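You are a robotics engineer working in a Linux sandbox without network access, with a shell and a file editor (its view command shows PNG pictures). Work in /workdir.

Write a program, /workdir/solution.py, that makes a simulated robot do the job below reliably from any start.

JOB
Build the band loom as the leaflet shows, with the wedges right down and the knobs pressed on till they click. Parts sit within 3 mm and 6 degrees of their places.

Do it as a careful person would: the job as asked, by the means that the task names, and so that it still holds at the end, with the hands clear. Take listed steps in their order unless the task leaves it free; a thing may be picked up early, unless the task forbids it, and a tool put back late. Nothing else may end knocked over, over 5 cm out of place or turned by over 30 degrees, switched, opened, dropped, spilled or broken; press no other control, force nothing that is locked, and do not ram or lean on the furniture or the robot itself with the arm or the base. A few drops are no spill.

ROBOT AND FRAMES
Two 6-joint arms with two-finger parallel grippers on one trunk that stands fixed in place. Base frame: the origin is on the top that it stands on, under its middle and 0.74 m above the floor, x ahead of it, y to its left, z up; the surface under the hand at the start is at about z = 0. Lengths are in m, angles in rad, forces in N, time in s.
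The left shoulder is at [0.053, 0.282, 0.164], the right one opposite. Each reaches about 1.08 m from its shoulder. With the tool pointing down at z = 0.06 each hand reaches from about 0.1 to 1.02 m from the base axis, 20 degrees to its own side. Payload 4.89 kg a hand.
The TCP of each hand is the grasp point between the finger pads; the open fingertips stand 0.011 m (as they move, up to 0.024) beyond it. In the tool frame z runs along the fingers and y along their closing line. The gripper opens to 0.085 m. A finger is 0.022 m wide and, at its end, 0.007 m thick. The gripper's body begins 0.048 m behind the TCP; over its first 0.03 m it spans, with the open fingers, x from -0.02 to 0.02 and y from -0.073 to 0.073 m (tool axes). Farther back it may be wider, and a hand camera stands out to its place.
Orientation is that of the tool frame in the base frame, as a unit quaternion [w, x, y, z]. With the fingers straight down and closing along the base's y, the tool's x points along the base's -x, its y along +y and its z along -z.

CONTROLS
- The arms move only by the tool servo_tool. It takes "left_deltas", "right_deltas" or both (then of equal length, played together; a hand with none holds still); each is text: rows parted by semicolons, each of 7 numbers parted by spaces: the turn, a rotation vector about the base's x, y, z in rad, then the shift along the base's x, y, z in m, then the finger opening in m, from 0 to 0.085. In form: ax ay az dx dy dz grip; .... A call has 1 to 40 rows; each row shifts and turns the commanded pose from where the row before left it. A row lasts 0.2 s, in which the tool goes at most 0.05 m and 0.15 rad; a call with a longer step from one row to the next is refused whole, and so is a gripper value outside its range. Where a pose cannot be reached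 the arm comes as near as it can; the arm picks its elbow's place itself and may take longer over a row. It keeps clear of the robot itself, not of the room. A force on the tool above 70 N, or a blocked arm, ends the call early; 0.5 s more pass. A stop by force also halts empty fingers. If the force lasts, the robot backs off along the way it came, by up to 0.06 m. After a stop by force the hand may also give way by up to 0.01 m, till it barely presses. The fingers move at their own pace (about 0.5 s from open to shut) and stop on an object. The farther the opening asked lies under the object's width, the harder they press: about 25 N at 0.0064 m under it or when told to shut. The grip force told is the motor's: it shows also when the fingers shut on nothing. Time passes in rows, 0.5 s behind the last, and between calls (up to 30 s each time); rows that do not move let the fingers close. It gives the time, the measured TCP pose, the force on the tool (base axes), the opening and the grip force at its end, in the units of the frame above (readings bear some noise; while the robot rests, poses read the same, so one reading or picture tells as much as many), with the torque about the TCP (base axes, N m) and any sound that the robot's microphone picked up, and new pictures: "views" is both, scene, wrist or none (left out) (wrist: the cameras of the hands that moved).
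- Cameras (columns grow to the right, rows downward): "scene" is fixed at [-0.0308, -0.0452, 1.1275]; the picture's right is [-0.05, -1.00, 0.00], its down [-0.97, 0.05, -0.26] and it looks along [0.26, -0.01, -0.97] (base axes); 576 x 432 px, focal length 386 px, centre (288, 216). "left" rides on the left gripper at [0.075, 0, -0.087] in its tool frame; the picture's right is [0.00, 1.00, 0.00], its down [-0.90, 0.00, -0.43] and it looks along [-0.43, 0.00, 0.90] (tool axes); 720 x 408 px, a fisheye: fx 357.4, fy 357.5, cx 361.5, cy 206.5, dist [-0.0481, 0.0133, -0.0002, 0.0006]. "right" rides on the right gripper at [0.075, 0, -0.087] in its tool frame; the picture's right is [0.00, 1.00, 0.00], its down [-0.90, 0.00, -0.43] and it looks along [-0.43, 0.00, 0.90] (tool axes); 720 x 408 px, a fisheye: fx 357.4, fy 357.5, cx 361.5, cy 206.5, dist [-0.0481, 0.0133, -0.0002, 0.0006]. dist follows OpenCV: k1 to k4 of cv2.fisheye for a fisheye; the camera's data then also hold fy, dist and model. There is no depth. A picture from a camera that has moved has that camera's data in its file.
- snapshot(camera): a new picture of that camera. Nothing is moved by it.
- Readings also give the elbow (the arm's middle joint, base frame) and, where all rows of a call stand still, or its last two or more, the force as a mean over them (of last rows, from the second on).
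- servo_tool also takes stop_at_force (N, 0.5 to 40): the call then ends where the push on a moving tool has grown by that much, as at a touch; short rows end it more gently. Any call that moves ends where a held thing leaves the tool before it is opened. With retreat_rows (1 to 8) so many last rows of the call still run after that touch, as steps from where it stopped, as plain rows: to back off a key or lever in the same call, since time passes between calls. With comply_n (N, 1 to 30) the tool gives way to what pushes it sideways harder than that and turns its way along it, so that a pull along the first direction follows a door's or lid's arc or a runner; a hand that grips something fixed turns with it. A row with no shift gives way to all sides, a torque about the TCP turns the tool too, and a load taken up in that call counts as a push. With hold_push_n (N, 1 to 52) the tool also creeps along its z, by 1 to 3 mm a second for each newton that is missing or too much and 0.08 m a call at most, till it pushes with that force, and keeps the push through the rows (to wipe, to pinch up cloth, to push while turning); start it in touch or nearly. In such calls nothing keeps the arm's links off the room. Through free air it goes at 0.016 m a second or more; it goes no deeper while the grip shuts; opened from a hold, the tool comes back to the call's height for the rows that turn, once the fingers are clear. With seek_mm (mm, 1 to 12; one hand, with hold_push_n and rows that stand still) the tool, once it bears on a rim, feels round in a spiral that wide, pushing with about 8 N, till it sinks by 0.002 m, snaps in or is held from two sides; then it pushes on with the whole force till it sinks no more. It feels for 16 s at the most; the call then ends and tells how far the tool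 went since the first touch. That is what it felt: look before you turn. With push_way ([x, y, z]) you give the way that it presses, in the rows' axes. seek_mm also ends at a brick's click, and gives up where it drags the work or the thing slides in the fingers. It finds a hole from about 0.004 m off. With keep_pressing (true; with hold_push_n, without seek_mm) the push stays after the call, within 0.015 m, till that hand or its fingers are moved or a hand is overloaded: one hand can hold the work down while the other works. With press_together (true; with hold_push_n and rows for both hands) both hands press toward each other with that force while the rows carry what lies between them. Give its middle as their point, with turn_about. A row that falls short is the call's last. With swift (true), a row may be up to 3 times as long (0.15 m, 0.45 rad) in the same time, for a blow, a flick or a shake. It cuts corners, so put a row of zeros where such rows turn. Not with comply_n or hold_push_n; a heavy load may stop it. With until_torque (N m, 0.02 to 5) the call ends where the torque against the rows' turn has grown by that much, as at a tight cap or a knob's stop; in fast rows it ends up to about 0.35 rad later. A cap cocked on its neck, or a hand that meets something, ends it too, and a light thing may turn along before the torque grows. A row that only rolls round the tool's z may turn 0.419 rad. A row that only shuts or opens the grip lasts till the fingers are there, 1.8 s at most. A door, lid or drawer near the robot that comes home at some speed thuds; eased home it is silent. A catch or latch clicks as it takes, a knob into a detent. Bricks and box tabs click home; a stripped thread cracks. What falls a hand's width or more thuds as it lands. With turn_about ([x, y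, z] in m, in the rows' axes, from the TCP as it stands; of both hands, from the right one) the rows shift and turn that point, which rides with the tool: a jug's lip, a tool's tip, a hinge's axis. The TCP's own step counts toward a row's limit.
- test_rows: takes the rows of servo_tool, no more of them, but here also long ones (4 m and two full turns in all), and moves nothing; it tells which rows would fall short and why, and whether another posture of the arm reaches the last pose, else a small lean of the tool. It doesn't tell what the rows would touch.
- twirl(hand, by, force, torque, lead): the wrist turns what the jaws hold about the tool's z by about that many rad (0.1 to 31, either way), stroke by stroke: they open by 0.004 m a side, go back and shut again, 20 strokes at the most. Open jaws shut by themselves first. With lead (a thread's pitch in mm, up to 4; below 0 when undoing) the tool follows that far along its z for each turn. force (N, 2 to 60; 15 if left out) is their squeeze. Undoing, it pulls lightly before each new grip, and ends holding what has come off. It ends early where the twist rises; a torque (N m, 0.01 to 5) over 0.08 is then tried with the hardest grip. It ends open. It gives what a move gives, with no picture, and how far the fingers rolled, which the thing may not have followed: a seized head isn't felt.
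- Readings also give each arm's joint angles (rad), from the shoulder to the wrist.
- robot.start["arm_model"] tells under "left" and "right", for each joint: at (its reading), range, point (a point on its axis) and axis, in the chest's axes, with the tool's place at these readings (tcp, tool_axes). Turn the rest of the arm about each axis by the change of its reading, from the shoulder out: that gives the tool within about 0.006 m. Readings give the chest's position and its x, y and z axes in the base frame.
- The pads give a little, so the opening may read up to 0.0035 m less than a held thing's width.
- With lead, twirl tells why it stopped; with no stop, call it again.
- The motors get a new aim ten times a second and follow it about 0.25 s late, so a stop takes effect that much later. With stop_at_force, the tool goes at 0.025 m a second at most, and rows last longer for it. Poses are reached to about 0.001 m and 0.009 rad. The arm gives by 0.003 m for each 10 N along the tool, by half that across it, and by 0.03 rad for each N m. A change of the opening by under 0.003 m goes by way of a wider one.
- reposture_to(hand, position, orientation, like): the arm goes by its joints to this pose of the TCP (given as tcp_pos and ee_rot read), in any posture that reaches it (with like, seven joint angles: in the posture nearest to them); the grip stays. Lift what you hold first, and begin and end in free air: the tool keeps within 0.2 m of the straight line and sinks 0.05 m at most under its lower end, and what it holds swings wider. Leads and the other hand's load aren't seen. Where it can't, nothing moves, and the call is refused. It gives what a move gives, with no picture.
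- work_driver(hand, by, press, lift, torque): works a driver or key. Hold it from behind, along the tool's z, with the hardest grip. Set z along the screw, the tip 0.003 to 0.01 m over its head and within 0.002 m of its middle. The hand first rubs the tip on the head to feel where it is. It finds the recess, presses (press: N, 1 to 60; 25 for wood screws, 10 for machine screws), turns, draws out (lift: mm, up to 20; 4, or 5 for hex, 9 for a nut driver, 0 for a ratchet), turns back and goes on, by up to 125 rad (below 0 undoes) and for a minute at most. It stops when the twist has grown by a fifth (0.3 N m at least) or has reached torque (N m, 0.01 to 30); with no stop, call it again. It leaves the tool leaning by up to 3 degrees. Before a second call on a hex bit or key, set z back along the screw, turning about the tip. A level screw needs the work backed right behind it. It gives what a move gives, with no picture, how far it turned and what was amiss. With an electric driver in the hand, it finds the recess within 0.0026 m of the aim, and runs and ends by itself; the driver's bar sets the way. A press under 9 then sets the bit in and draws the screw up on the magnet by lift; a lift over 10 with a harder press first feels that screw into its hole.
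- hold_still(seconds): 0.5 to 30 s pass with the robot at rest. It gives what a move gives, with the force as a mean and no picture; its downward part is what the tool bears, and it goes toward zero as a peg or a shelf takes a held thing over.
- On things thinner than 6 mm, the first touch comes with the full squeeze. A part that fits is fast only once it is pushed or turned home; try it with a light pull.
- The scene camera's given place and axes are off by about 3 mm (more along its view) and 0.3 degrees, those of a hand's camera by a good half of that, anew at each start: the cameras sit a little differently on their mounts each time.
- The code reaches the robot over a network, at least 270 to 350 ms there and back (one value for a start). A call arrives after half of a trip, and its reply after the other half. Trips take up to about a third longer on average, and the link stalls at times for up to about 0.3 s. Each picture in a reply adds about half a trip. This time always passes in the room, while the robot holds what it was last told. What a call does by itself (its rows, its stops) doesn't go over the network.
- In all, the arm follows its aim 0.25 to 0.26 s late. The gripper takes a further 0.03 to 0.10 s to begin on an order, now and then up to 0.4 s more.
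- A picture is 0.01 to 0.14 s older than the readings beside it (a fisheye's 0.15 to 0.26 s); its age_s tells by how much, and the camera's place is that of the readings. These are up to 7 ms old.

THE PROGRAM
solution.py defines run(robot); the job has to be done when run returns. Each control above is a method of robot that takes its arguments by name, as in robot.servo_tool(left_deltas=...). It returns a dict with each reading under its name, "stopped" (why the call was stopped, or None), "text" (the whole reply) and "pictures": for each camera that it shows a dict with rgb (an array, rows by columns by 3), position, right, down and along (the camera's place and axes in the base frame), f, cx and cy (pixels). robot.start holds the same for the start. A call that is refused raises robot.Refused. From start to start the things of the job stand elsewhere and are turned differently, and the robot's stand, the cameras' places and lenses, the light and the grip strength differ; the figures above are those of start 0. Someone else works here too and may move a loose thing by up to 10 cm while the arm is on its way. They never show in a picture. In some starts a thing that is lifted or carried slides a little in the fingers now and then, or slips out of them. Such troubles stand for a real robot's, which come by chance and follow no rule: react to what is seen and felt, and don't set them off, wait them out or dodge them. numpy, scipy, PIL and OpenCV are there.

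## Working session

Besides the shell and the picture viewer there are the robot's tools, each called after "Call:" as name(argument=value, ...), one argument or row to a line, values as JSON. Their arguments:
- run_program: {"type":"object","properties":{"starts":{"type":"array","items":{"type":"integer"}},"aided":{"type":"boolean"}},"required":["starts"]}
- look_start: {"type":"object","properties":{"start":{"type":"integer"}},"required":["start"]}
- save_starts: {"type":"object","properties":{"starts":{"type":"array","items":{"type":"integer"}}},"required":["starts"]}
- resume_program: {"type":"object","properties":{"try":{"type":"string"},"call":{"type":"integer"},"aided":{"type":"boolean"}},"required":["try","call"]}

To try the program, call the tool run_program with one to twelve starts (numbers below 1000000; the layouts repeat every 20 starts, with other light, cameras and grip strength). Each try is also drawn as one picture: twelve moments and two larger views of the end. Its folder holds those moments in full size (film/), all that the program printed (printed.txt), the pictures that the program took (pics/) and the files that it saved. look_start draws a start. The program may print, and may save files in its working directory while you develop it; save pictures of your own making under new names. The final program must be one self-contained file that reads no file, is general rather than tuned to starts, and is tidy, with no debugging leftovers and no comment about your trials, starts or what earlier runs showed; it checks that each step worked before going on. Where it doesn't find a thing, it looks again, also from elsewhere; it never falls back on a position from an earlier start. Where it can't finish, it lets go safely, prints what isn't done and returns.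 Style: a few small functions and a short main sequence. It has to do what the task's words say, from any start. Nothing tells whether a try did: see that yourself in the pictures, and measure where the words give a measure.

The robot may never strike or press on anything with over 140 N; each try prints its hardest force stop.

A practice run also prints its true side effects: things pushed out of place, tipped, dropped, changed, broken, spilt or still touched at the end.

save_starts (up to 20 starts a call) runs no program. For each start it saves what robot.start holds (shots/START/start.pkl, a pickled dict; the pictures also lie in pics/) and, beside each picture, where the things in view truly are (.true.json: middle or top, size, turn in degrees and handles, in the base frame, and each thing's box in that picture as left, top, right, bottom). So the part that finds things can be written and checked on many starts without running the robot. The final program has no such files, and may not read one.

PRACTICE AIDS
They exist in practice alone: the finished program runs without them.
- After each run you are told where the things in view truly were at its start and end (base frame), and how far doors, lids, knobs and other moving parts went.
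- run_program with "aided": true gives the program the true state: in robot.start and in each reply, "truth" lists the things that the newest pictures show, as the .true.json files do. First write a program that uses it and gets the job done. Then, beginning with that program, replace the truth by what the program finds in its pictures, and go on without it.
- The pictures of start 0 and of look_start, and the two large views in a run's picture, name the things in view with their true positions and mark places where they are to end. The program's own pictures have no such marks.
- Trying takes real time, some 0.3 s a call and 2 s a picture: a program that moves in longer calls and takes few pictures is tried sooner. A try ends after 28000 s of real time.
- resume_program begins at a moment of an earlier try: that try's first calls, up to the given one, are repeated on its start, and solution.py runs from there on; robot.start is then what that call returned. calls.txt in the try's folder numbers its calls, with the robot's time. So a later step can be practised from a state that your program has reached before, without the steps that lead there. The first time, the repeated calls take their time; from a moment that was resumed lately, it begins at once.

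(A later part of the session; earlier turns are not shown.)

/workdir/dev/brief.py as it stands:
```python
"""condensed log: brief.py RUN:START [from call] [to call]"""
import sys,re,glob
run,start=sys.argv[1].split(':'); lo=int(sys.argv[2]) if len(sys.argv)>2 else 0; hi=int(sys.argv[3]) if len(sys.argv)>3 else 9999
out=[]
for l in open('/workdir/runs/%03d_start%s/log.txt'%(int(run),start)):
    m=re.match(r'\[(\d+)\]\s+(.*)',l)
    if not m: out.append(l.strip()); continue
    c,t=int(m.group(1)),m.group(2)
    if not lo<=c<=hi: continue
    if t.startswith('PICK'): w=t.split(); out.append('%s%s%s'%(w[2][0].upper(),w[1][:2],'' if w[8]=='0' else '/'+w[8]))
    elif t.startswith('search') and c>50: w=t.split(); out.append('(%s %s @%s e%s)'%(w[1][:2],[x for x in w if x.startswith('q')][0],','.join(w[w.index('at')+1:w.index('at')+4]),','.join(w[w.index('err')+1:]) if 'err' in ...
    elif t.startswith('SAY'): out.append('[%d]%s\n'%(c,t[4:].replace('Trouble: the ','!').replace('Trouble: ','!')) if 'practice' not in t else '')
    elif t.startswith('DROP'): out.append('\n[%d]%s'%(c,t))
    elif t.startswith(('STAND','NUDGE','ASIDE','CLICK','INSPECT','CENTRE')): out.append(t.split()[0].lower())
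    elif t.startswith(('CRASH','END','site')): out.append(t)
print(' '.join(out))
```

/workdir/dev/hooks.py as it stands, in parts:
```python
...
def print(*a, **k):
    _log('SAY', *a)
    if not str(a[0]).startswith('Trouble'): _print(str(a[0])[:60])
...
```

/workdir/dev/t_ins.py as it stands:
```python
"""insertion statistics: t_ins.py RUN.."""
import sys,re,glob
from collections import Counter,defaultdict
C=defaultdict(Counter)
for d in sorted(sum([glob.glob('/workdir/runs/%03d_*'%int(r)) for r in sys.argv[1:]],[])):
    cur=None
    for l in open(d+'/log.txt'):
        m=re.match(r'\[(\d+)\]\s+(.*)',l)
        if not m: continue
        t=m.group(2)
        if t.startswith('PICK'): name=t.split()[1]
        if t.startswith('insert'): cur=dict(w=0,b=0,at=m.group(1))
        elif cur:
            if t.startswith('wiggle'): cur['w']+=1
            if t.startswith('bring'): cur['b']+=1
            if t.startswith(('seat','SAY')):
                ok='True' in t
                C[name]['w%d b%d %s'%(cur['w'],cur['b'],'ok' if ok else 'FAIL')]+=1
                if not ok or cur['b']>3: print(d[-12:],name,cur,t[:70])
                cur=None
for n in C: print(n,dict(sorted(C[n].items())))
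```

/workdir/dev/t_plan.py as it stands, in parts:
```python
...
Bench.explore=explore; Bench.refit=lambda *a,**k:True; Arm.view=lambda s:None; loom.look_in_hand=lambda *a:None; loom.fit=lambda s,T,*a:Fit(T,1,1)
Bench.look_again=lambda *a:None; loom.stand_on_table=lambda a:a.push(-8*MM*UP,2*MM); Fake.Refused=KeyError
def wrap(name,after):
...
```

```bash
cd /workdir; sed -i 's/loom.stand_on_table=lambda a:a.push(-8\*MM\*UP,2\*MM)/loom.stand_on_table=lambda b:(b.arm.push(-8*MM*UP,2*MM),None)[1]/' dev/t_plan.py; OMP_NUM_THREADS=1 timeout 400 python dev/t_plan.py 0 2>&1 | tail -3 | cut -c1-300
```

```text
The loom is built.
0 site -2,34,3 Rba Rsi^9 Lsi^16 Lwe^82 Lwe^84 Lwe^83 Lwe^86 Rbe/20^92 Rbe/20^85 Rkn/44^72 Lkn^86* Lkn/45^28* Lkn^106 Lhe^110 Rsh/20^27* Rsh^144 Rkn Rkn Rsh Rhe | 190 calls 1686 rows 77s
```

Call:
run_program(
  starts=[204,210,212,215,218,219,201,206,211],
  aided=true,
)

```text
start 204: the program ran to its end; ended at 756 s after 264 calls; force stops 0; side effects: none; picture: runs/032_start204/film.png
truly, at the start (base frame, m): loom base middle [0.285, 0.023, 0.016], turned -79.0 degrees; loom side middle [0.3, 0.212, 0.033], turned -89.0 degrees; loom side middle [0.325, -0.125, 0.033], turned -90.0 degrees; loom wedge middle [0.226, 0.295, 0.045], turned -102.0 degrees; loom wedge middle [0.275, 0.285, 0.045], turned -102.0 degrees; loom wedge middle [0.324, 0.274, 0.045], turned -102.0 degrees; heddle middle [0.265, 0.358, 0.05], turned -12.0 degrees; loom beam middle [0.328, -0.183, 0.02], turned -96.0 degrees; loom beam middle [0.322, -0.238, 0.02], turned -96.0 degrees; stick shuttle middle [0.227, -0.397, 0.014], turned -168.0 degrees; beam knob middle [0.417, 0.145, 0.008], turned 180.0 degrees; beam knob middle [0.419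, -0.029, 0.008], turned -98.0 degrees; loom leaflet middle [0.584, 0.07, 0.133], turned -91.0 degrees; yarn peg middle [0.43, 0.48, 0.058], turned -90.0 degrees; beam holder middle [0.331, -0.236, 0.013], turned -96.0 degrees; axle post middle [0.43, 0.54, 0.059], turned -90.0 degrees
truly, at the end (base frame, m): loom base middle [0.281, 0.018, 0.016], turned -79.0 degrees; loom side middle [0.267, 0.09, 0.033], turned -79.0 degrees; loom side middle [0.294, -0.054, 0.033], turned -79.0 degrees; loom wedge middle [0.264, -0.071, 0.049], turned -79.0 degrees; loom wedge middle [0.331, -0.058, 0.049], turned -79.0 degrees; loom wedge middle [0.232, 0.095, 0.049], turned -79.0 degrees; loom wedge middle [0.299, 0.107, 0.049], turned -79.0 degrees; heddle middle [0.281, 0.017, 0.082], turned -80.0 degrees; loom beam middle [0.191, -0.006, 0.052], turned 11.0 degrees; loom beam middle [0.372, 0.029, 0.052], turned 11.0 degrees; stick shuttle middle [0.22, 0.006, 0.061], turned -79.0 degrees; beam knob middle [0.207, -0.09, 0.052], turned -169.0 degrees; beam knob middle [0.388, -0.055, 0.052], turned -169.0 degrees; yarn peg middle [0.43, 0.48, 0.058], turned -90.0 degrees; yarn peg middle [0.37, 0.48, 0.058], turned -90.0 degrees; yarn peg middle [0.31, 0.48, 0.058], turned -90.0 degrees
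The loom is built.

start 210: the program ran to its end; ended at 883 s after 279 calls; force stops 0; side effects: none; picture: runs/032_start210/film.png
truly, at the start (base frame, m): loom base middle [0.278, 0.06, 0.016], turned -171.0 degrees; loom side middle [0.338, 0.192, 0.033], turned -90.0 degrees; loom side middle [0.222, -0.091, 0.033], turned -97.0 degrees; loom wedge middle [0.192, 0.248, 0.045], turned -71.0 degrees; loom wedge middle [0.239, 0.265, 0.045], turned -71.0 degrees; loom wedge middle [0.286, 0.281, 0.045], turned -71.0 degrees; loom wedge middle [0.333, 0.297, 0.045], turned -71.0 degrees; heddle middle [0.24, 0.339, 0.05], turned 19.0 degrees; loom beam middle [0.337, -0.189, 0.02], turned -91.0 degrees; loom beam middle [0.336, -0.244, 0.02], turned -91.0 degrees; stick shuttle middle [0.293, -0.377, 0.014], turned 26.0 degrees; beam knob middle [0.452, 0.131, 0.008], turned 137.0 degrees; beam knob middle [0.436, 0.051, 0.008], turned -122.0 degrees; loom leaflet middle [0.609, 0.044, 0.133], turned -92.0 degrees; yarn peg middle [0.43, 0.48, 0.058], turned -90.0 degrees; yarn peg middle [0.37, 0.48, 0.058], turned -90.0 degrees
truly, at the end (base frame, m): loom base middle [0.29, 0.058, 0.016], turned -170.0 degrees; loom side middle [0.362, 0.071, 0.033], turned -170.0 degrees; loom side middle [0.219, 0.044, 0.033], turned -170.0 degrees; loom wedge middle [0.38, 0.039, 0.049], turned 10.0 degrees; loom wedge middle [0.214, 0.01, 0.049], turned 10.0 degrees; loom wedge middle [0.202, 0.076, 0.049], turned 11.0 degrees; loom wedge middle [0.368, 0.106, 0.049], turned 10.0 degrees; heddle middle [0.29, 0.057, 0.082], turned 11.0 degrees; loom beam middle [0.298, -0.034, 0.052], turned -80.0 degrees; loom beam middle [0.267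, 0.147, 0.052], turned -79.0 degrees; stick shuttle middle [0.279, 0.118, 0.061], turned 11.0 degrees; beam knob middle [0.184, 0.131, 0.052], turned 101.0 degrees; beam knob middle [0.215, -0.05, 0.052], turned -80.0 degrees; yarn peg middle [0.43, 0.48, 0.058], turned -90.0 degrees; yarn peg middle [0.37, 0.48, 0.058], turned -90.0 degrees; yarn peg middle [0.31, 0.48, 0.058], turned -90.0 degrees
The loom is built.

start 212: the program ran to its end; ended at 1004 s after 337 calls; force stops 0; side effects: none; picture: runs/032_start212/film.png
truly, at the start (base frame, m): loom base middle [0.232, 0.026, 0.016], turned 10.0 degrees; loom side middle [0.22, 0.287, 0.033], turned 25.0 degrees; loom side middle [0.29, -0.104, 0.033], turned -94.0 degrees; loom wedge middle [0.349, 0.303, 0.045], turned -100.0 degrees; loom wedge middle [0.398, 0.294, 0.045], turned -100.0 degrees; loom wedge middle [0.447, 0.285, 0.045], turned -100.0 degrees; loom wedge middle [0.497, 0.276, 0.045], turned -100.0 degrees; heddle middle [0.435, 0.358, 0.05], turned -10.0 degrees; loom beam middle [0.263, -0.179, 0.02], turned -94.0 degrees; loom beam middle [0.259, -0.234, 0.02], turned -94.0 degrees; stick shuttle middle [0.355, -0.36, 0.014], turned -178.0 degrees; beam knob middle [0.456, 0.057, 0.008], turned -60.0 degrees; beam knob middle [0.45, -0.085, 0.008], turned -101.0 degrees; loom leaflet middle [0.612, 0.011, 0.133], turned -90.0 degrees; yarn peg middle [0.43, 0.48, 0.058], turned -90.0 degrees; wedge holder middle [0.429, 0.326, 0.014], turned -100.0 degrees
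truly, at the end (base frame, m): loom base middle [0.301, 0.066, 0.016], turned 1.0 degrees; loom side middle [0.374, 0.068, 0.033], turned 1.0 degrees; loom side middle [0.229, 0.065, 0.033], turned -179.0 degrees; loom wedge middle [0.216, 0.099, 0.049], turned -179.0 degrees; loom wedge middle [0.385, 0.101, 0.049], turned -179.0 degrees; loom wedge middle [0.386, 0.034, 0.049], turned -179.0 degrees; loom wedge middle [0.218, 0.031, 0.049], turned -179.0 degrees; heddle middle [0.301, 0.066, 0.082], turned 1.0 degrees; loom beam middle [0.312, -0.026, 0.052], turned 92.0 degrees; loom beam middle [0.307, 0.158, 0.052], turned 91.0 degrees; stick shuttle middle [0.302, 0.004, 0.061], turned -178.0 degrees; beam knob middle [0.396, -0.023, 0.052], turned 92.0 degrees; beam knob middle [0.392, 0.16, 0.052], turned -89.0 degrees; yarn peg middle [0.43, 0.48, 0.058], turned -90.0 degrees; yarn peg middle [0.37, 0.48, 0.058], turned -90.0 degrees; yarn peg middle [0.31, 0.48, 0.058], turned -90.0 degrees
The loom is built.

start 215: the program ran to its end; ended at 844 s after 278 calls; force stops 0; side effects: none; picture: runs/032_start215/film.png
truly, at the start (base frame, m): loom base middle [0.288, 0.044, 0.016], turned -91.0 degrees; loom side middle [0.132, 0.035, 0.033], turned 162.0 degrees; loom side middle [0.354, -0.119, 0.033], turned -98.0 degrees; loom wedge middle [0.276, 0.215, 0.045], turned -75.0 degrees; loom wedge middle [0.324, 0.228, 0.045], turned -75.0 degrees; loom wedge middle [0.373, 0.242, 0.045], turned -75.0 degrees; loom wedge middle [0.421, 0.255, 0.045], turned -75.0 degrees; heddle middle [0.33, 0.302, 0.05], turned 15.0 degrees; loom beam middle [0.322, -0.203, 0.02], turned -83.0 degrees; loom beam middle [0.329,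 -0.257, 0.02], turned -83.0 degrees; stick shuttle middle [0.28, -0.387, 0.014], turned 3.0 degrees; beam knob middle [0.426, 0.102, 0.008], turned 58.0 degrees; beam knob middle [0.422, -0.032, 0.008], turned 163.0 degrees; loom leaflet middle [0.604, 0.1, 0.133], turned -93.0 degrees; yarn peg middle [0.43, 0.48, 0.058], turned -90.0 degrees; yarn peg middle [0.37, 0.48, 0.058], turned -90.0 degrees
truly, at the end (base frame, m): loom base middle [0.288, 0.018, 0.016], turned -103.0 degrees; loom side middle [0.304, 0.089, 0.033], turned 77.0 degrees; loom side middle [0.271, -0.053, 0.033], turned -102.0 degrees; loom wedge middle [0.235, -0.056, 0.049], turned -103.0 degrees; loom wedge middle [0.274, 0.108, 0.049], turned -104.0 degrees; loom wedge middle [0.34, 0.093, 0.049], turned -104.0 degrees; loom wedge middle [0.302, -0.071, 0.049], turned -103.0 degrees; heddle middle [0.288, 0.018, 0.082], turned 77.0 degrees; loom beam middle [0.375, -0.011, 0.052], turned -13.0 degrees; loom beam middle [0.197, 0.033, 0.052], turned -13.0 degrees; stick shuttle middle [0.227, 0.034, 0.061], turned -103.0 degrees; beam knob middle [0.356, -0.094, 0.052], turned -13.0 degrees; beam knob middle [0.178, -0.05, 0.052], turned -13.0 degrees; yarn peg middle [0.43, 0.48, 0.058], turned -90.0 degrees; yarn peg middle [0.37, 0.48, 0.058], turned -90.0 degrees; yarn peg middle [0.31, 0.48, 0.058], turned -90.0 degrees
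The loom is built.

start 218: the program ran to its end; ended at 941 s after 307 calls; force stops 0; side effects: none; picture: runs/032_start218/film.png
truly, at the start (base frame, m): loom base middle [0.21, 0.129, 0.016], turned 179.0 degrees; loom side middle [0.277, 0.253, 0.033], turned -89.0 degrees; loom side middle [0.2, -0.008, 0.033], turned 93.0 degrees; loom wedge middle [0.253, 0.315, 0.045], turned -63.0 degrees; loom wedge middle [0.298, 0.337, 0.045], turned -63.0 degrees; loom wedge middle [0.343, 0.359, 0.045], turned -63.0 degrees; loom wedge middle [0.388, 0.382, 0.045], turned -63.0 degrees; heddle middle [0.289, 0.411, 0.05], turned 27.0 degrees; loom beam middle [0.241, -0.122, 0.02], turned -87.0 degrees; loom beam middle [0.243, -0.177, 0.02], turned -87.0 degrees; stick shuttle middle [0.313, -0.349, 0.014], turned 158.0 degrees; beam knob middle [0.452, 0.13, 0.008], turned -56.0 degrees; beam knob middle [0.437, -0.007, 0.008], turned 168.0 degrees; yarn peg middle [0.43, 0.53, 0.058], turned -90.0 degrees; axle post middle [0.43, 0.59, 0.059], turned -90.0 degrees; yarn peg middle [0.37, 0.53, 0.058], turned -90.0 degrees
truly, at the end (base frame, m): loom base middle [0.248, 0.102, 0.016], turned -178.0 degrees; loom side middle [0.32, 0.105, 0.033], turned -178.0 degrees; loom side middle [0.174, 0.101, 0.033], turned -178.0 degrees; loom wedge middle [0.164, 0.066, 0.049], turned 2.0 degrees; loom wedge middle [0.162, 0.133, 0.049], turned 2.0 degrees; loom wedge middle [0.333, 0.071, 0.049], turned 2.0 degrees; loom wedge middle [0.33, 0.139, 0.049], turned 2.0 degrees; heddle middle [0.246, 0.103, 0.082], turned 2.0 degrees; loom beam middle [0.243, 0.011, 0.052], turned -88.0 degrees; loom beam middle [0.237, 0.194, 0.052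], turned -88.0 degrees; stick shuttle middle [0.246, 0.165, 0.061], turned -178.0 degrees; beam knob middle [0.152, 0.192, 0.052], turned 92.0 degrees; beam knob middle [0.158, 0.008, 0.052], turned 92.0 degrees; yarn peg middle [0.43, 0.53, 0.058], turned -90.0 degrees; yarn peg middle [0.37, 0.53, 0.058], turned -90.0 degrees; loom leaflet middle [0.604, 0.203, 0.133], turned -87.0 degrees
The loom is built.

start 219: the program ran to its end; ended at 971 s after 312 calls; force stops 0; side effects: none; picture: runs/032_start219/film.png
truly, at the start (base frame, m): loom base middle [0.26, -0.076, 0.016], turned 67.0 degrees; loom side middle [0.332, 0.109, 0.033], turned 94.0 degrees; loom side middle [0.452, -0.287, 0.033], turned 178.0 degrees; loom wedge middle [0.157, 0.227, 0.045], turned -106.0 degrees; loom wedge middle [0.205, 0.214, 0.045], turned -106.0 degrees; loom wedge middle [0.253, 0.2, 0.045], turned -106.0 degrees; loom wedge middle [0.302, 0.187, 0.045], turned -106.0 degrees; heddle middle [0.248, 0.274, 0.05], turned -16.0 degrees; loom beam middle [0.319, -0.251, 0.02], turned -104.0 degrees; loom beam middle [0.306, -0.304, 0.02], turned -104.0 degrees; stick shuttle middle [0.303, -0.488, 0.014], turned 51.0 degrees; beam knob middle [0.407, 0.043, 0.008], turned -176.0 degrees; beam knob middle [0.413, -0.063, 0.008], turned -91.0 degrees; loom leaflet middle [0.599, -0.093, 0.133], turned -90.0 degrees; yarn peg middle [0.43, 0.38, 0.058], turned -90.0 degrees; beam holder middle [0.315, -0.303, 0.013], turned -104.0 degrees
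truly, at the end (base frame, m): loom base middle [0.26, -0.061, 0.016], turned 95.0 degrees; loom side middle [0.253, 0.012, 0.033], turned 95.0 degrees; loom side middle [0.266, -0.133, 0.033], turned 95.0 degrees; loom wedge middle [0.233, -0.147, 0.049], turned -85.0 degrees; loom wedge middle [0.3, -0.142, 0.049], turned -85.0 degrees; loom wedge middle [0.219, 0.021, 0.049], turned -85.0 degrees; loom wedge middle [0.287, 0.026, 0.049], turned -85.0 degrees; heddle middle [0.26, -0.06, 0.082], turned -85.0 degrees; loom beam middle [0.35, -0.046, 0.052], turned -175.0 degrees; loom beam middle [0.167, -0.062, 0.052], turned -175.0 degrees; stick shuttle middle [0.321, -0.055, 0.061], turned 95.0 degrees; beam knob middle [0.342, 0.039, 0.052], turned 5.0 degrees; beam knob middle [0.159, 0.022, 0.052], turned 5.0 degrees; yarn peg middle [0.43, 0.38, 0.058], turned -90.0 degrees; yarn peg middle [0.37, 0.38, 0.058], turned -90.0 degrees; yarn peg middle [0.31, 0.38, 0.058], turned -90.0 degrees
The loom is built.

start 201: the program ran to its end; ended at 738 s after 256 calls; force stops 0; side effects: none; picture: runs/032_start201/film.png
truly, at the start (base frame, m): loom base middle [0.301, 0.046, 0.016], turned -95.0 degrees; loom side middle [0.283, 0.209, 0.033], turned -82.0 degrees; loom side middle [0.338, -0.13, 0.033], turned -90.0 degrees; loom wedge middle [0.283, 0.289, 0.045], turned -72.0 degrees; loom wedge middle [0.331, 0.305, 0.045], turned -72.0 degrees; loom wedge middle [0.378, 0.32, 0.045], turned -72.0 degrees; loom wedge middle [0.426, 0.336, 0.045], turned -72.0 degrees; heddle middle [0.333, 0.379, 0.05], turned 18.0 degrees; loom beam middle [0.378, -0.217, 0.02], turned -109.0 degrees; loom beam middle [0.359, -0.269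, 0.02], turned -109.0 degrees; stick shuttle middle [0.35, -0.322, 0.023], turned -19.0 degrees; beam knob middle [0.427, 0.048, 0.008], turned 115.0 degrees; beam knob middle [0.45, -0.024, 0.008], turned -94.0 degrees; yarn peg middle [0.43, 0.48, 0.058], turned -90.0 degrees; yarn peg middle [0.37, 0.48, 0.058], turned -90.0 degrees; loom leaflet middle [0.605, 0.065, 0.133], turned -89.0 degrees
truly, at the end (base frame, m): loom base middle [0.3, 0.036, 0.016], turned -96.0 degrees; loom side middle [0.308, 0.109, 0.033], turned -96.0 degrees; loom side middle [0.291, -0.036, 0.033], turned -96.0 degrees; loom wedge middle [0.257, -0.044, 0.049], turned -96.0 degrees; loom wedge middle [0.276, 0.124, 0.049], turned -96.0 degrees; loom wedge middle [0.343, 0.116, 0.049], turned -96.0 degrees; loom wedge middle [0.324, -0.051, 0.049], turned -96.0 degrees; heddle middle [0.3, 0.036, 0.082], turned 83.0 degrees; loom beam middle [0.39, 0.02, 0.052], turned -7.0 degrees; loom beam middle [0.207, 0.04, 0.052], turned -7.0 degrees; stick shuttle middle [0.238, 0.043, 0.061], turned -97.0 degrees; beam knob middle [0.38, -0.064, 0.052], turned 173.0 degrees; beam knob middle [0.197, -0.044, 0.052], turned 173.0 degrees; yarn peg middle [0.43, 0.48, 0.058], turned -90.0 degrees; yarn peg middle [0.37, 0.48, 0.058], turned -90.0 degrees; yarn peg middle [0.31, 0.48, 0.058], turned -90.0 degrees
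The loom is built.

start 206: the program ran to its end; ended at 1137 s after 349 calls; force stops 0; side effects: none; picture: runs/032_start206/film.png
truly, at the start (base frame, m): loom base middle [0.303, -0.051, 0.016], turned -105.0 degrees; loom side middle [0.161, -0.054, 0.033], turned -9.0 degrees; loom side middle [0.321, -0.227, 0.033], turned -92.0 degrees; loom wedge middle [0.14, 0.206, 0.045], turned -110.0 degrees; loom wedge middle [0.187, 0.189, 0.045], turned -110.0 degrees; loom wedge middle [0.234, 0.172, 0.045], turned -110.0 degrees; loom wedge middle [0.281, 0.156, 0.045], turned -110.0 degrees; heddle middle [0.234, 0.247, 0.05], turned -20.0 degrees; loom beam middle [0.334, -0.29, 0.02], turned -91.0 degrees; loom beam middle [0.333, -0.345, 0.02], turned -91.0 degrees; stick shuttle middle [0.471, -0.453, 0.014], turned -2.0 degrees; beam knob middle [0.442, -0.088, 0.008], turned 158.0 degrees; beam knob middle [0.452, -0.155, 0.008], turned 19.0 degrees; loom leaflet middle [0.599, -0.07, 0.133], turned -90.0 degrees; yarn peg middle [0.43, 0.38, 0.058], turned -90.0 degrees; yarn peg middle [0.37, 0.38, 0.058], turned -90.0 degrees
truly, at the end (base frame, m): loom base middle [0.304, -0.019, 0.016], turned -101.0 degrees; loom side middle [0.29, -0.091, 0.033], turned 79.0 degrees; loom side middle [0.317, 0.053, 0.033], turned -101.0 degrees; loom wedge middle [0.32, -0.108, 0.049], turned -101.0 degrees; loom wedge middle [0.255, -0.095, 0.049], turned -101.0 degrees; loom wedge middle [0.354, 0.057, 0.049], turned -101.0 degrees; loom wedge middle [0.287, 0.07, 0.049], turned -101.0 degrees; heddle middle [0.304, -0.019, 0.082], turned 80.0 degrees; loom beam middle [0.393, -0.043, 0.052], turned -10.0 degrees; loom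 beam middle [0.212, -0.009, 0.052], turned -11.0 degrees; stick shuttle middle [0.243, -0.007, 0.061], turned 80.0 degrees; beam knob middle [0.197, -0.092, 0.052], turned -11.0 degrees; beam knob middle [0.378, -0.127, 0.052], turned 170.0 degrees; yarn peg middle [0.43, 0.38, 0.058], turned -90.0 degrees; yarn peg middle [0.37, 0.38, 0.058], turned -90.0 degrees; yarn peg middle [0.31, 0.38, 0.058], turned -90.0 degrees
The loom is built.

start 211: the program ran to its end; ended at 1120 s after 363 calls; force stops 0; side effects: none; picture: runs/032_start211/film.png
truly, at the start (base frame, m): loom base middle [0.24, -0.022, 0.016], turned 158.0 degrees; loom side middle [0.268, 0.142, 0.033], turned -88.0 degrees; loom side middle [0.207, -0.164, 0.033], turned -91.0 degrees; loom wedge middle [0.217, 0.199, 0.045], turned -72.0 degrees; loom wedge middle [0.265, 0.214, 0.045], turned -72.0 degrees; loom wedge middle [0.312, 0.23, 0.045], turned -72.0 degrees; loom wedge middle [0.36, 0.245, 0.045], turned -72.0 degrees; heddle middle [0.267, 0.289, 0.05], turned 18.0 degrees; loom beam middle [0.296, -0.26, 0.02], turned -100.0 degrees; loom beam middle [0.286, -0.314, 0.02], turned -100.0 degrees; stick shuttle middle [0.285, -0.368, 0.023], turned -10.0 degrees; beam knob middle [0.408, 0.016, 0.008], turned 84.0 degrees; beam knob middle [0.4, -0.079, 0.008], turned -3.0 degrees; loom leaflet middle [0.553, 0.011, 0.133], turned -88.0 degrees; yarn peg middle [0.38, 0.43, 0.058], turned -90.0 degrees; beam holder middle [0.295, -0.313, 0.013], turned -100.0 degrees
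truly, at the end (base frame, m): loom base middle [0.258, -0.019, 0.016], turned 172.0 degrees; loom side middle [0.186, -0.009, 0.033], turned -8.0 degrees; loom side middle [0.33, -0.029, 0.033], turned -9.0 degrees; loom wedge middle [0.17, -0.04, 0.049], turned -8.0 degrees; loom wedge middle [0.337, -0.064, 0.049], turned 172.0 degrees; loom wedge middle [0.179, 0.026, 0.049], turned -8.0 degrees; loom wedge middle [0.346, 0.003, 0.049], turned -9.0 degrees; heddle middle [0.258, -0.019, 0.082], turned -8.0 degrees; loom beam middle [0.237, -0.109, 0.052], turned -98.0 degrees; loom beam middle [0.263, 0.073, 0.052], turned -98.0 degrees; stick shuttle middle [0.268, 0.042, 0.061], turned -8.0 degrees; beam knob middle [0.179, 0.085, 0.052], turned -98.0 degrees; beam knob middle [0.152, -0.098, 0.052], turned 82.0 degrees; yarn peg middle [0.38, 0.43, 0.058], turned -90.0 degrees; yarn peg middle [0.32, 0.43, 0.058], turned -90.0 degrees; yarn peg middle [0.26, 0.43, 0.058], turned -90.0 degrees
The loom is built.
```

```bash
cd /workdir; for s in 204 210 212 215 218 219 201 206 211; do echo "== $s"; python dev/brief.py 32:$s | cut -c1-260; done; python dev/t_ins.py 32
```

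```text
== 204
site 0 0 0 aside Rkn/45 Rsi Lsi Lwe Lwe/19 Lwe/19 Lwe/44 Rbe Rbe Rkn click Lkn/45 click Lhe/20 aside Rsh/39 Rsh inspect centre Rkn centre Rkn inspect [264]The loom is built.
 END t=755 cpu=193
== 210
site 0 0 0 aside Rkn/45 Rsi aside Lkn Lsi Lwe Lwe Lwe Lwe Rbe Rbe Rkn click Lkn/44 click Lhe/20 Rsh/20 inspect centre Lkn inspect [279]The loom is built.
 END t=883 cpu=219
== 212
site 52 29 -8 Lba Lsi aside Rkn/45 Lsi/20 Lwe Lwe Lwe Lwe Lbe Lbe Rkn click aside Rkn/45 [216]!knob slipped out of the hand.
 (kn q0.53 @444,-72,8 e-0,1,0) aside Rkn/45 Lkn click Lhe Rsh [277]!loom is not where it was.
 (sh q0.54 @356,-356,0 e0,2,-1) Rsh inspect centre Rkn centre Lhe inspect [337]The loom is built.
 END t=1003 cpu=271
== 215
site -4 -21 -11 Lba aside Rkn/45 aside Rkn/45 Rsi Lsi Lwe [117]!wedge does not sit in its place.
 (we q0.60 @270,113,10 e2,-0,-0) Lwe Lwe Lwe Rbe Rbe Rkn click Rkn click Lhe Rsh/20 inspect centre Lhe inspect [278]The loom is built.
 END t=843 cpu=209
== 218
site 42 -30 4 Lba Lsi Lsi Lwe Lwe Lwe Lwe Lbe Lbe Lkn/45 click aside Rkn/45 Rkn [199]!knob slipped out of the hand.
 (kn q0.62 @104,-42,8 e1,1,0) aside Rkn/45 Lkn click Lhe Lsh/20 inspect centre Lkn centre Lkn inspect [307]The loom is built.
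 END t=940 cpu=214
== 219
site 2 24 26 Lba Lsi [67]!side does not sit in its place.
 (si q0.67 @256,16,0 e-0,0,0) site 0 0 0 Lsi aside Lbe/20 Rsi Lwe Lwe Lwe Lwe Lbe Rbe Lkn/44 click aside Rkn Rkn/45 click Lhe/20 aside Rsh/20 Rsh inspect centre Lkn centre Rhe inspect [312]The loom is built.
 END t=971 cpu=259
== 201
site 0 0 0 aside Rkn/45 Rsi Lsi Lwe Lwe Lwe Lwe Rbe Rbe Rkn click aside Rkn Lkn/45 click Lhe Rsh inspect centre Rkn inspect [256]The loom is built.
 END t=737 cpu=201
== 206
site 9 16 3 Lba [47]!fingers met something on their way to the base.
 (lo q0.59 @328,16,0 e1,1,0) site -28 -46 1 Lba Rsi Rsi Lwe Lwe Lwe [137]!wedge slipped out of the hand.
 (we q0.70 @188,193,6 e1,2,-0) Lwe Lwe Rbe Rbe/20 Rkn/44 click aside Rkn aside Rkn/45 Rkn click Lhe [266]!heddle slipped out of the hand.
 (he q0.53 @225,236,35 e0,1,-0) aside stand Lhe Rhe Rsh inspect centre Rkn inspect [349]The loom is built.
 END t=1137 cpu=323
== 211
site 26 4 13 Rba aside Rkn/44 [53]!knob is not where it was.
 (kn q0.66 @422,93,8 e-0,-1,0) site 0 0 0 aside Lkn/45 aside Rkn/44 Rsi Lsi Lwe Lwe Lwe [145]!wedge slipped out of the hand.
 (we q0.65 @248,151,4 e0,-1,-0) aside stand Lwe [160]!fingers met something on their way to the wedge.
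 (we q0.70 @249,151,3 e1,-1,0) aside stand Lwe/19 Rwe/42 Lwe Rbe/19 Rbe/20 Rkn click Lkn click Lhe aside Rsh/19 Rsh inspect centre Rkn centre Lsh inspect centre Lkn inspect [363]The loom is built.
 END t=1119 cpu=286
032_start212 side {'w': 0, 'b': 7, 'at': '58'} seat side True -0.0 0.4 0.2 / 0.8
032_start212 shuttle {'w': 0, 'b': 0, 'at': '276'} SAY Trouble: the loom is not where it was.
032_start215 wedge {'w': 0, 'b': 1, 'at': '111'} SAY Trouble: the wedge does not sit in its place.
032_start219 side {'w': 0, 'b': 1, 'at': '58'} SAY Trouble: the side does not sit in its place.
side {'w0 b1 FAIL': 1, 'w0 b1 ok': 15, 'w0 b3 ok': 2, 'w0 b7 ok': 1}
wedge {'w0 b1 FAIL': 1, 'w0 b1 ok': 30, 'w1 b1 ok': 3, 'w2 b1 ok': 1, 'w3 b1 ok': 1}
beam {'w0 b1 ok': 16, 'w1 b1 ok': 2}
knob {'w0 b1 ok': 17, 'w0 b3 ok': 1}
heddle {'w0 b1 ok': 7, 'w3 b1 ok': 2}
shuttle {'w0 b0 FAIL': 1, 'w1 b1 ok': 8, 'w3 b1 ok': 1}
```

View /workdir/runs/032_start211/film.png

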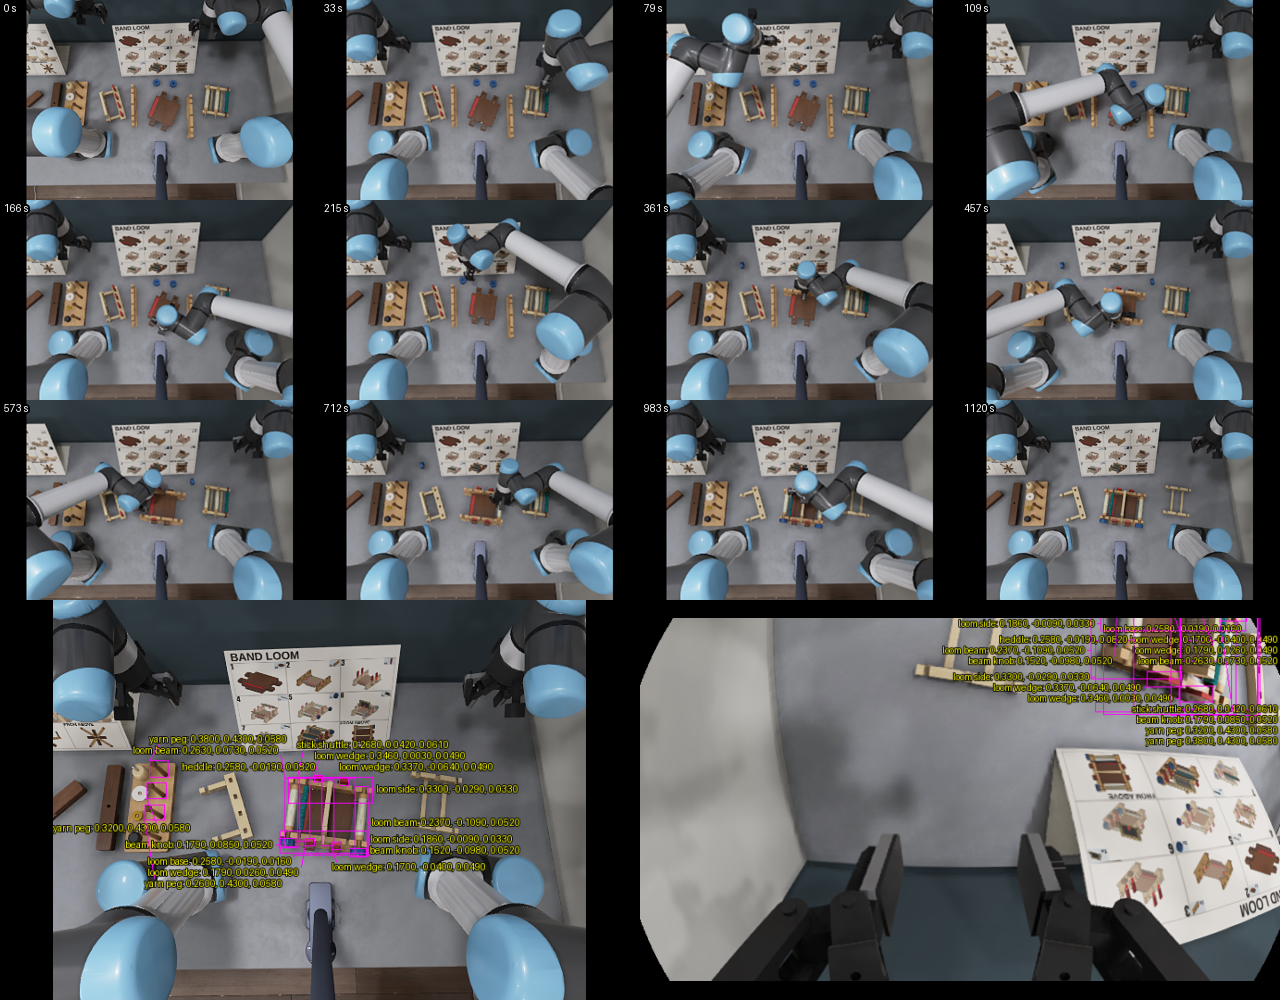

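```bash
cd /workdir; L(){ awk -F'[][]' -v a=$2 -v b=$3 '$2>=a && $2<=b' runs/032_start$1/log.txt | cut -c1-150 | grep -v "stopped in row"; echo; }; L 212 266 278; L 212 56 84; L 215 111 126; L 219 55 76; L 211 153 170
```

```text
[266]     push 35 left 3.8 f 0.7 -1.0 0.6
[267]     grip 32 -> 32.4
[269]     fit#83 mount loom v71 q0.52 n709 d -0.2 0.0 0.0 / 0.0 0.0 -0.0 err -0 1 0
[269]     fit#84 sits heddle v71 q0.64 n111 d 1.0 -0.0 0.1 / 0.1 0.2 -0.2 err -0 1 0
[269]   seat heddle True 1.0 -0.0 0.1 / 0.3
[269] PICK shuttle right at 355 -359 0 lean 0 cost 5.9 t=754 cpu=215
[272]     fit#85 take shuttle v72 q0.54 n136 d 0.6 0.6 0.0 / 0.0 0.0 -0.1 err 0 2 -1
[274]     push 40 left -1.5 f 0.1 0.1 0.0
[275]     grip 0 -> 10.6
[276]   insert 0 -62 48
[277]     fit#86 loom_f loom v73 q0.29 n400 d -0.6 2.9 0.0 / 0.0 0.0 1.1 err -1 4 0
[277] SAY Trouble: the loom is not where it was.
[277]   set down at 355 -358 0

[56]     push 40 left 0.4 f 0.1 -0.4 0.1
[57]     grip 0 -> 13.8
[58]   insert -73 0 0
[59]     push 14 left 5.7 f 0.3 0.2 -0.4
[60]     fit#10 hand side v21 q0.64 n108 d -0.6 0.2 0.0 / 0.0 0.0 -0.0 err -0 0 0
[60]     fit#11 loom_f loom v21 q0.66 n345 d 0.6 0.2 0.0 / 0.0 0.0 0.2 err -0 1 0
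[61]     bring 1.4 1.4 -3.9 0.9 -0.4 -0.2
[62]     push 14 left 0.1 f -0.8 0.2 -1.2
[63]     fit#12 catche loom v22 q0.67 n336 d 5.9 -0.4 0.0 / 0.0 0.0 0.2 err 1 0 0
[63]     catches False
[64]     bring 1.4 1.4 -3.9 -0.5 -0.3 -1.7
[65]     push 14 left 12.1 f -0.8 -0.7 0.2
[66]     fit#13 hand side v23 q0.66 n108 d 0.1 0.4 -0.0 / 0.0 0.0 -0.1 err 0 1 -0
[66]     fit#14 loom_f loom v23 q0.67 n354 d -0.0 0.1 0.0 / 0.0 0.0 -0.0 err 1 1 0
[67]     bring 0.0 -0.0 0.7 0.5 -0.5 -0.1
[68]     push 14 left 3.3 f -0.2 -0.2 0.8
[69]     fit#15 catche loom v24 q0.73 n326 d 0.2 -0.1 0.0 / 0.0 0.0 0.1 err 1 0 0
[69]     catches True
[70]     push 34 left 33.8 f 0.7 -0.4 0.3
[71]     bring -1.4 -1.4 0.7 -0.1 -1.8 0.4
[72]     push 14 left 13.1 f -1.0 -0.8 2.8
[73]     fit#16 hand side v25 q0.64 n100 d -0.4 -0.3 0.0 / 0.0 0.0 0.1 err 1 1 0
[73]     fit#17 loom_f loom v25 q0.66 n362 d -0.2 0.2 -0.0 / 0.0 0.0 0.0 err 1 1 0
[74]     bring -1.4 -1.4 1.4 0.2 -0.7 -1.0
[75]     push 14 left 0.0 f -0.1 0.0 -1.7
[76]     fit#18 catche loom v26 q0.67 n329 d 4.4 0.9 0.0 / 0.0 0.0 -0.1 err 0 1 0
[76]     catches False
[77]     bring 0.0 -0.0 1.4 0.1 -1.4 -0.6
[78]     push 14 left 12.8 f 0.8 1.1 0.2
[79]     fit#19 hand side v27 q0.67 n108 d 0.3 0.1 -0.0 / 0.0 0.0 -0.1 err 0 1 -0
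[79]     fit#20 loom_f loom v27 q0.66 n351 d -0.2 0.1 0.0 / 0.0 0.0 -0.1 err -0 1 0
[80]     bring 0.0 -0.0 -0.7 -0.0 -0.3 -0.0
[81]     push 14 left 0.5 f -0.2 -0.2 -2.0
[82]     fit#21 catche loom v28 q0.73 n322 d 0.7 0.1 0.0 / 0.0 0.0 -0.1 err 1 1 0
[82]     catches True
[83]     push 32 left 1.3 f 0.6 1.2 -1.3
[84]     grip 36 -> 36.5

[111]   insert -84 -34 10
[112]     fit#24 loom_f loom v31 q0.54 n685 d 0.3 0.0 0.0 / 0.0 0.0 0.0 err 1 0 0
[113]     bring -0.2 -2.0 -3.6 -0.1 0.1 -0.4
[114]     push 28 left 3.5 f 0.4 -0.1 1.3
[115]     grip 28 -> 27.6
[117]     fit#25 mount loom v32 q0.52 n850 d -0.2 0.0 0.0 / 0.0 0.0 0.0 err 1 -0 0
[117]     fit#26 sits wedge v32 q0.29 n42 d -0.4 0.4 0.0 / -0.0 -0.1 -0.0 err 1 0 0
[117] SAY Trouble: the wedge does not sit in its place.
[125]     fit#27 locate loom v36,33,34,35 q0.56 n3260 d 0.5 -0.1 0.0 / 0.0 0.0 -0.1 err 1 -1 0
[125]     fit#28 locate wedge v34,33,35,36 q0.54 n136 d -0.4 -0.2 0.0 / -0.1 -0.0 1.5 err 1 1 -0
[125]     fit#29 locate wedge rack v33,34,35,36 q0.65 n472 d -0.2 -0.0 0.0 / 0.0 0.0 -0.0 err 1 -0 -0
[125]   search wedge q0.60 n146 at 270 113 10 err 2 -0 -0
[125]   seat wedge True -0.1 0.3 -0.0 / 1.0
[125] PICK wedge left at 374 242 6 lean 0 cost 1.8 t=400 cpu=141

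[56]     push 40 left 1.3 f -0.1 0.9 0.1
[57]     grip 0 -> 13.9
[58]   insert 73 0 0
[59]     push 14 left 6.2 f 0.2 0.1 -0.4
[60]     fit#10 hand side v21 q0.68 n112 d 0.6 0.5 0.0 / 0.0 0.0 -0.2 err 0 0 0
[60]     fit#11 loom_f loom v21 q0.60 n372 d 0.1 -0.9 0.0 / 0.0 0.0 0.0 err -1 0 0
[61]     bring -0.1 2.0 -1.6 -0.3 0.7 0.4
[62]     push 14 left 1.4 f -0.4 0.7 -1.9
[63]     fit#12 catche loom v22 q0.66 n331 d -3.1 -0.1 0.0 / 0.0 0.0 0.3 err -0 0 0
[63]     catches True
[64]     push 35 left 1.6 f -0.1 1.2 -2.2
[65]     grip 36 -> 36.8
[67]     fit#13 mount loom v23 q0.63 n470 d -9.9 0.7 0.0 / 0.0 0.0 0.1 err -1 0 0
[67]     fit#14 sits side v23 q0.26 n198 d -0.2 -1.5 -0.3 / 1.1 0.0 -0.3 err 0 -6 -0
[67] SAY Trouble: the side does not sit in its place.
[75]     fit#15 locate loom v27,24,26,25 q0.58 n1607 d -0.2 0.1 0.0 / 0.0 0.0 0.0 err -1 0 0
[75]   search side q0.67 n1314 at 256 16 0 err -0 0 0
[75]   seat side False -0.1 -7.5 0.0 / 0.2
[75] site 0 0 0
[75] PICK side left at 256 16 0 lean 0 cost 1.0 t=251 cpu=152

[156]     fit#35 locate loom v42,45,44,43 q0.65 n2937 d -0.1 0.1 0.0 / 0.0 0.0 0.0 err -0 -1 0
[156]     fit#36 locate wedge v43,42,45,44 q0.70 n134 d -0.0 -0.5 -0.0 / 0.0 0.0 -3.5 err 1 -1 -0
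[156]     fit#37 locate wedge rack v42,44,43,45 q0.70 n431 d 0.3 -0.1 0.0 / 0.0 0.0 0.1 err 1 0 0
[156]   search wedge q0.65 n326 at 248 151 4 err 0 -1 -0
[156] ASIDE wedge
[156] STAND UP wedge
[156] PICK wedge left at 248 151 4 lean 0 cost 6.5 t=510 cpu=196
[158]     fit#38 take wedge v46 q0.66 n85 d 0.1 -0.1 0.0 / 0.1 0.1 -0.1 err 0 -1 -0
[160]     push 40 left 5.4 f -0.2 0.7 -0.4
[160] SAY Trouble: the fingers met something on their way to the wedge.
[161]     grip 28 -> 27.3
[170]     fit#39 locate loom v49,50,47,48 q0.64 n3361 d 0.2 -0.2 0.0 / 0.0 0.0 0.1 err -0 -1 0
[170]     fit#40 locate wedge v48,49,50,47 q0.66 n139 d 0.3 0.6 0.0 / 0.3 0.2 -1.9 err 1 -0 -0
[170]     fit#41 locate wedge rack v47,48,49,50 q0.79 n552 d 0.1 0.0 0.0 / 0.0 0.0 -0.0 err 1 0 0
[170]   search wedge q0.70 n315 at 249 151 3 err 1 -1 0
[170] ASIDE wedge
[170] STAND UP wedge
[170] PICK wedge left at 249 151 3 lean 19 cost 6.3 t=556 cpu=205
```

```bash
cd /workdir; cat > dev/t_slide.py <<'E'
import sys,re,glob
for d in sorted(sum([glob.glob('/workdir/runs/%03d_*'%int(r)) for r in sys.argv[1:]],[])):
    L=[l for l in open(d+'/log.txt') if 'stopped in row' not in l]; name=None; k=0
    for i,l in enumerate(L):
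        if 'PICK' in l: name=l.split()[2]; pk=l.split()
        if name=='side' and 'catches' in l:
            st=L[i-6].split() if 'push 14' in L[i-6] else ['?']*9; p=L[i-2].split(); c=L[i-1].split(); j=c.index('d')
            s='%s %s/%s stand left %s fz %s | lead left %s fz %s base %s %s'%(d[-3:],pk[3][0],pk[9],st[4],st[-1],p[4],p[-1],c[j+1],c[j+2])
            if 'True' in l:
                q=L[i+1].split(); s+=' | left %s fz %s'%(q[4],q[-1])
                m=[x for x in L[i+2:i+6] if 'mount loom' in x]
                if m: m=m[0].split(); s+=' base %s'%m[m.index('d')+1]
            if not d.endswith('169') or 'True' in l: print(s)
E
python dev/t_slide.py 31 32
```

```text
145 r/0 stand left 5.7 fz 2.0 | lead left 0.3 fz -3.0 base 0.6 -0.4 | left 0.2 fz -3.0 base 2.6
145 r/0 stand left 5.8 fz -0.6 | lead left -0.4 fz -1.4 base -0.1 0.1 | left 0.7 fz -2.0 base -1.3
153 r/0 stand left 5.8 fz -0.2 | lead left 0.1 fz -3.1 base -2.5 -0.2 | left -0.5 fz -1.3 base -4.1
153 l/0 stand left 5.6 fz 0.4 | lead left 0.2 fz -1.2 base 0.5 0.1 | left -1.1 fz -2.1 base 2.8
157 l/0 stand left 5.8 fz 0.2 | lead left -0.1 fz -3.1 base -4.7 -0.1
157 l/0 stand left 13.0 fz -0.7 | lead left 0.8 fz -1.9 base -0.4 0.4 | left 0.8 fz -0.7 base -2.7
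157 l/0 stand left 5.6 fz 0.2 | lead left -1.2 fz -1.4 base 0.5 -0.3 | left -0.5 fz -1.6 base 0.5
160 l/0 stand left 5.7 fz 0.2 | lead left 0.6 fz -2.3 base 3.0 -0.3 | left 0.0 fz -2.0 base 3.8
160 r/0 stand left 5.9 fz 1.7 | lead left 8.8 fz -0.1 base 0.1 -0.0 | left 38.5 fz 0.4
160 r/0 stand left 13.4 fz 1.0 | lead left 0.7 fz -1.9 base -1.2 -0.2 | left 0.5 fz -2.1 base -3.4
162 l/0 stand left 6.2 fz 1.0 | lead left 0.3 fz -2.4 base 3.3 -0.6 | left 0.8 fz -2.8 base 8.4
162 r/0 stand left 5.1 fz 0.2 | lead left 0.4 fz -1.9 base -0.2 0.2 | left -1.3 fz -1.2 base 5.4
162 r/0 stand left 5.8 fz -0.1 | lead left 1.3 fz -1.3 base -0.1 0.1 | left 1.7 fz -2.7 base -2.4
163 r/0 stand left 6.4 fz 0.2 | lead left 9.0 fz -0.1 base 1.1 0.1 | left -0.9 fz -3.0 base 4.1
163 l/0 stand left 5.9 fz 0.7 | lead left -0.7 fz -1.6 base 0.1 0.1 | left -0.6 fz -2.8 base -1.6
168 r/20 stand left 6.2 fz 0.7 | lead left 0.3 fz 1.6 base -0.0 0.3 | left 1.0 fz -0.1 base -2.7
168 r/20 stand left 5.9 fz 0.2 | lead left -0.1 fz -2.8 base 0.7 0.1 | left -0.1 fz -2.7 base 1.7
169 l/0 stand left 13.1 fz 1.1 | lead left 10.6 fz 0.4 base 0.1 -0.2 | left 41.1 fz 0.5
169 l/0 stand left 5.7 fz -0.3 | lead left 0.3 fz -2.6 base -0.4 0.1 | left -0.8 fz -0.6 base -3.6
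169 r/0 stand left 6.0 fz -1.0 | lead left 0.8 fz -1.5 base 1.7 -0.5 | left 1.1 fz -2.0 base 3.6
174 r/0 stand left 5.1 fz 1.6 | lead left -0.6 fz -1.8 base -1.5 -0.2 | left 0.3 fz -2.0 base -2.7
174 r/0 stand left 5.7 fz 0.0 | lead left 0.1 fz -2.1 base 1.3 -0.5 | left -0.3 fz -2.5 base 3.4
201 r/0 stand left 5.2 fz -0.1 | lead left 1.1 fz 0.8 base -0.4 0.2 | left 0.0 fz -2.0 base -3.3
201 l/0 stand left 5.8 fz 2.0 | lead left 0.8 fz -2.5 base 0.4 -0.2 | left 0.3 fz -2.6 base 2.8
204 r/0 stand left 5.8 fz -0.3 | lead left 0.9 fz -1.1 base -0.8 -0.2 | left -0.3 fz -2.0 base -3.8
204 l/0 stand left 6.0 fz -0.7 | lead left -0.1 fz -3.1 base 1.3 0.6 | left 0.9 fz -2.4 base 1.2
206 r/0 stand left 6.2 fz 0.4 | lead left 0.1 fz -1.6 base -8.9 -0.2
206 r/0 stand left 12.7 fz -0.2 | lead left 0.1 fz -2.2 base -0.1 0.3 | left 0.8 fz -0.9 base -3.0
206 r/0 stand left 6.2 fz 0.5 | lead left 0.6 fz -2.3 base 0.4 0.2 | left 2.0 fz -3.0 base 0.5
210 r/0 stand left 5.9 fz 0.3 | lead left -0.1 fz -2.2 base -6.2 0.3
210 r/0 stand left 12.5 fz -1.1 | lead left 0.4 fz -0.7 base 0.5 -0.1 | left -0.9 fz -1.7 base -4.4
210 l/0 stand left 6.2 fz 0.5 | lead left -0.0 fz -2.2 base 0.9 -0.0 | left 1.2 fz -1.6 base 0.9
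211 r/0 stand left 5.9 fz 0.2 | lead left 0.4 fz -2.7 base 1.2 -0.8 | left 1.3 fz -2.0 base 2.7
211 l/0 stand left 5.5 fz 0.3 | lead left -0.1 fz -2.0 base -1.0 -0.1 | left 0.6 fz -1.6 base -1.0
212 l/0 stand left 5.7 fz -0.4 | lead left 0.1 fz -1.2 base 5.9 -0.4
212 l/0 stand left 12.1 fz 0.2 | lead left 3.3 fz 0.8 base 0.2 -0.1 | left 33.8 fz 0.3
212 l/0 stand left 13.1 fz 2.8 | lead left 0.0 fz -1.7 base 4.4 0.9
212 l/0 stand left 12.8 fz 0.2 | lead left 0.5 fz -2.0 base 0.7 0.1 | left 1.3 fz -1.3 base 2.4
212 l/20 stand left 11.7 fz -0.2 | lead left 1.2 fz -2.1 base -0.1 0.0 | left -0.2 fz -1.6 base -4.0
215 r/0 stand left 14.9 fz 1.2 | lead left -0.2 fz 0.0 base 0.1 -0.0 | left 0.5 fz -0.1 base -2.1
215 l/0 stand left 5.6 fz -0.8 | lead left 0.7 fz -2.1 base 0.6 0.3 | left 1.8 fz -2.0 base 1.2
218 l/0 stand left 5.6 fz -0.5 | lead left 1.7 fz 1.1 base -0.5 0.0 | left 0.7 fz -2.4 base -2.3
218 l/0 stand left 4.8 fz -0.3 | lead left -0.2 fz -1.7 base 0.6 0.1 | left 0.5 fz -0.8 base 1.1
219 l/0 stand left 6.2 fz -0.4 | lead left 1.4 fz -1.9 base -3.1 -0.1 | left 1.6 fz -2.2 base -9.9
219 l/0 stand left 5.6 fz -0.2 | lead left -0.4 fz -0.6 base -0.7 0.7 | left -0.5 fz -3.3 base -2.6
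219 r/0 stand left 6.5 fz -0.2 | lead left 1.0 fz -2.1 base 0.4 -0.2 | left 0.7 fz -2.9 base 2.8
```

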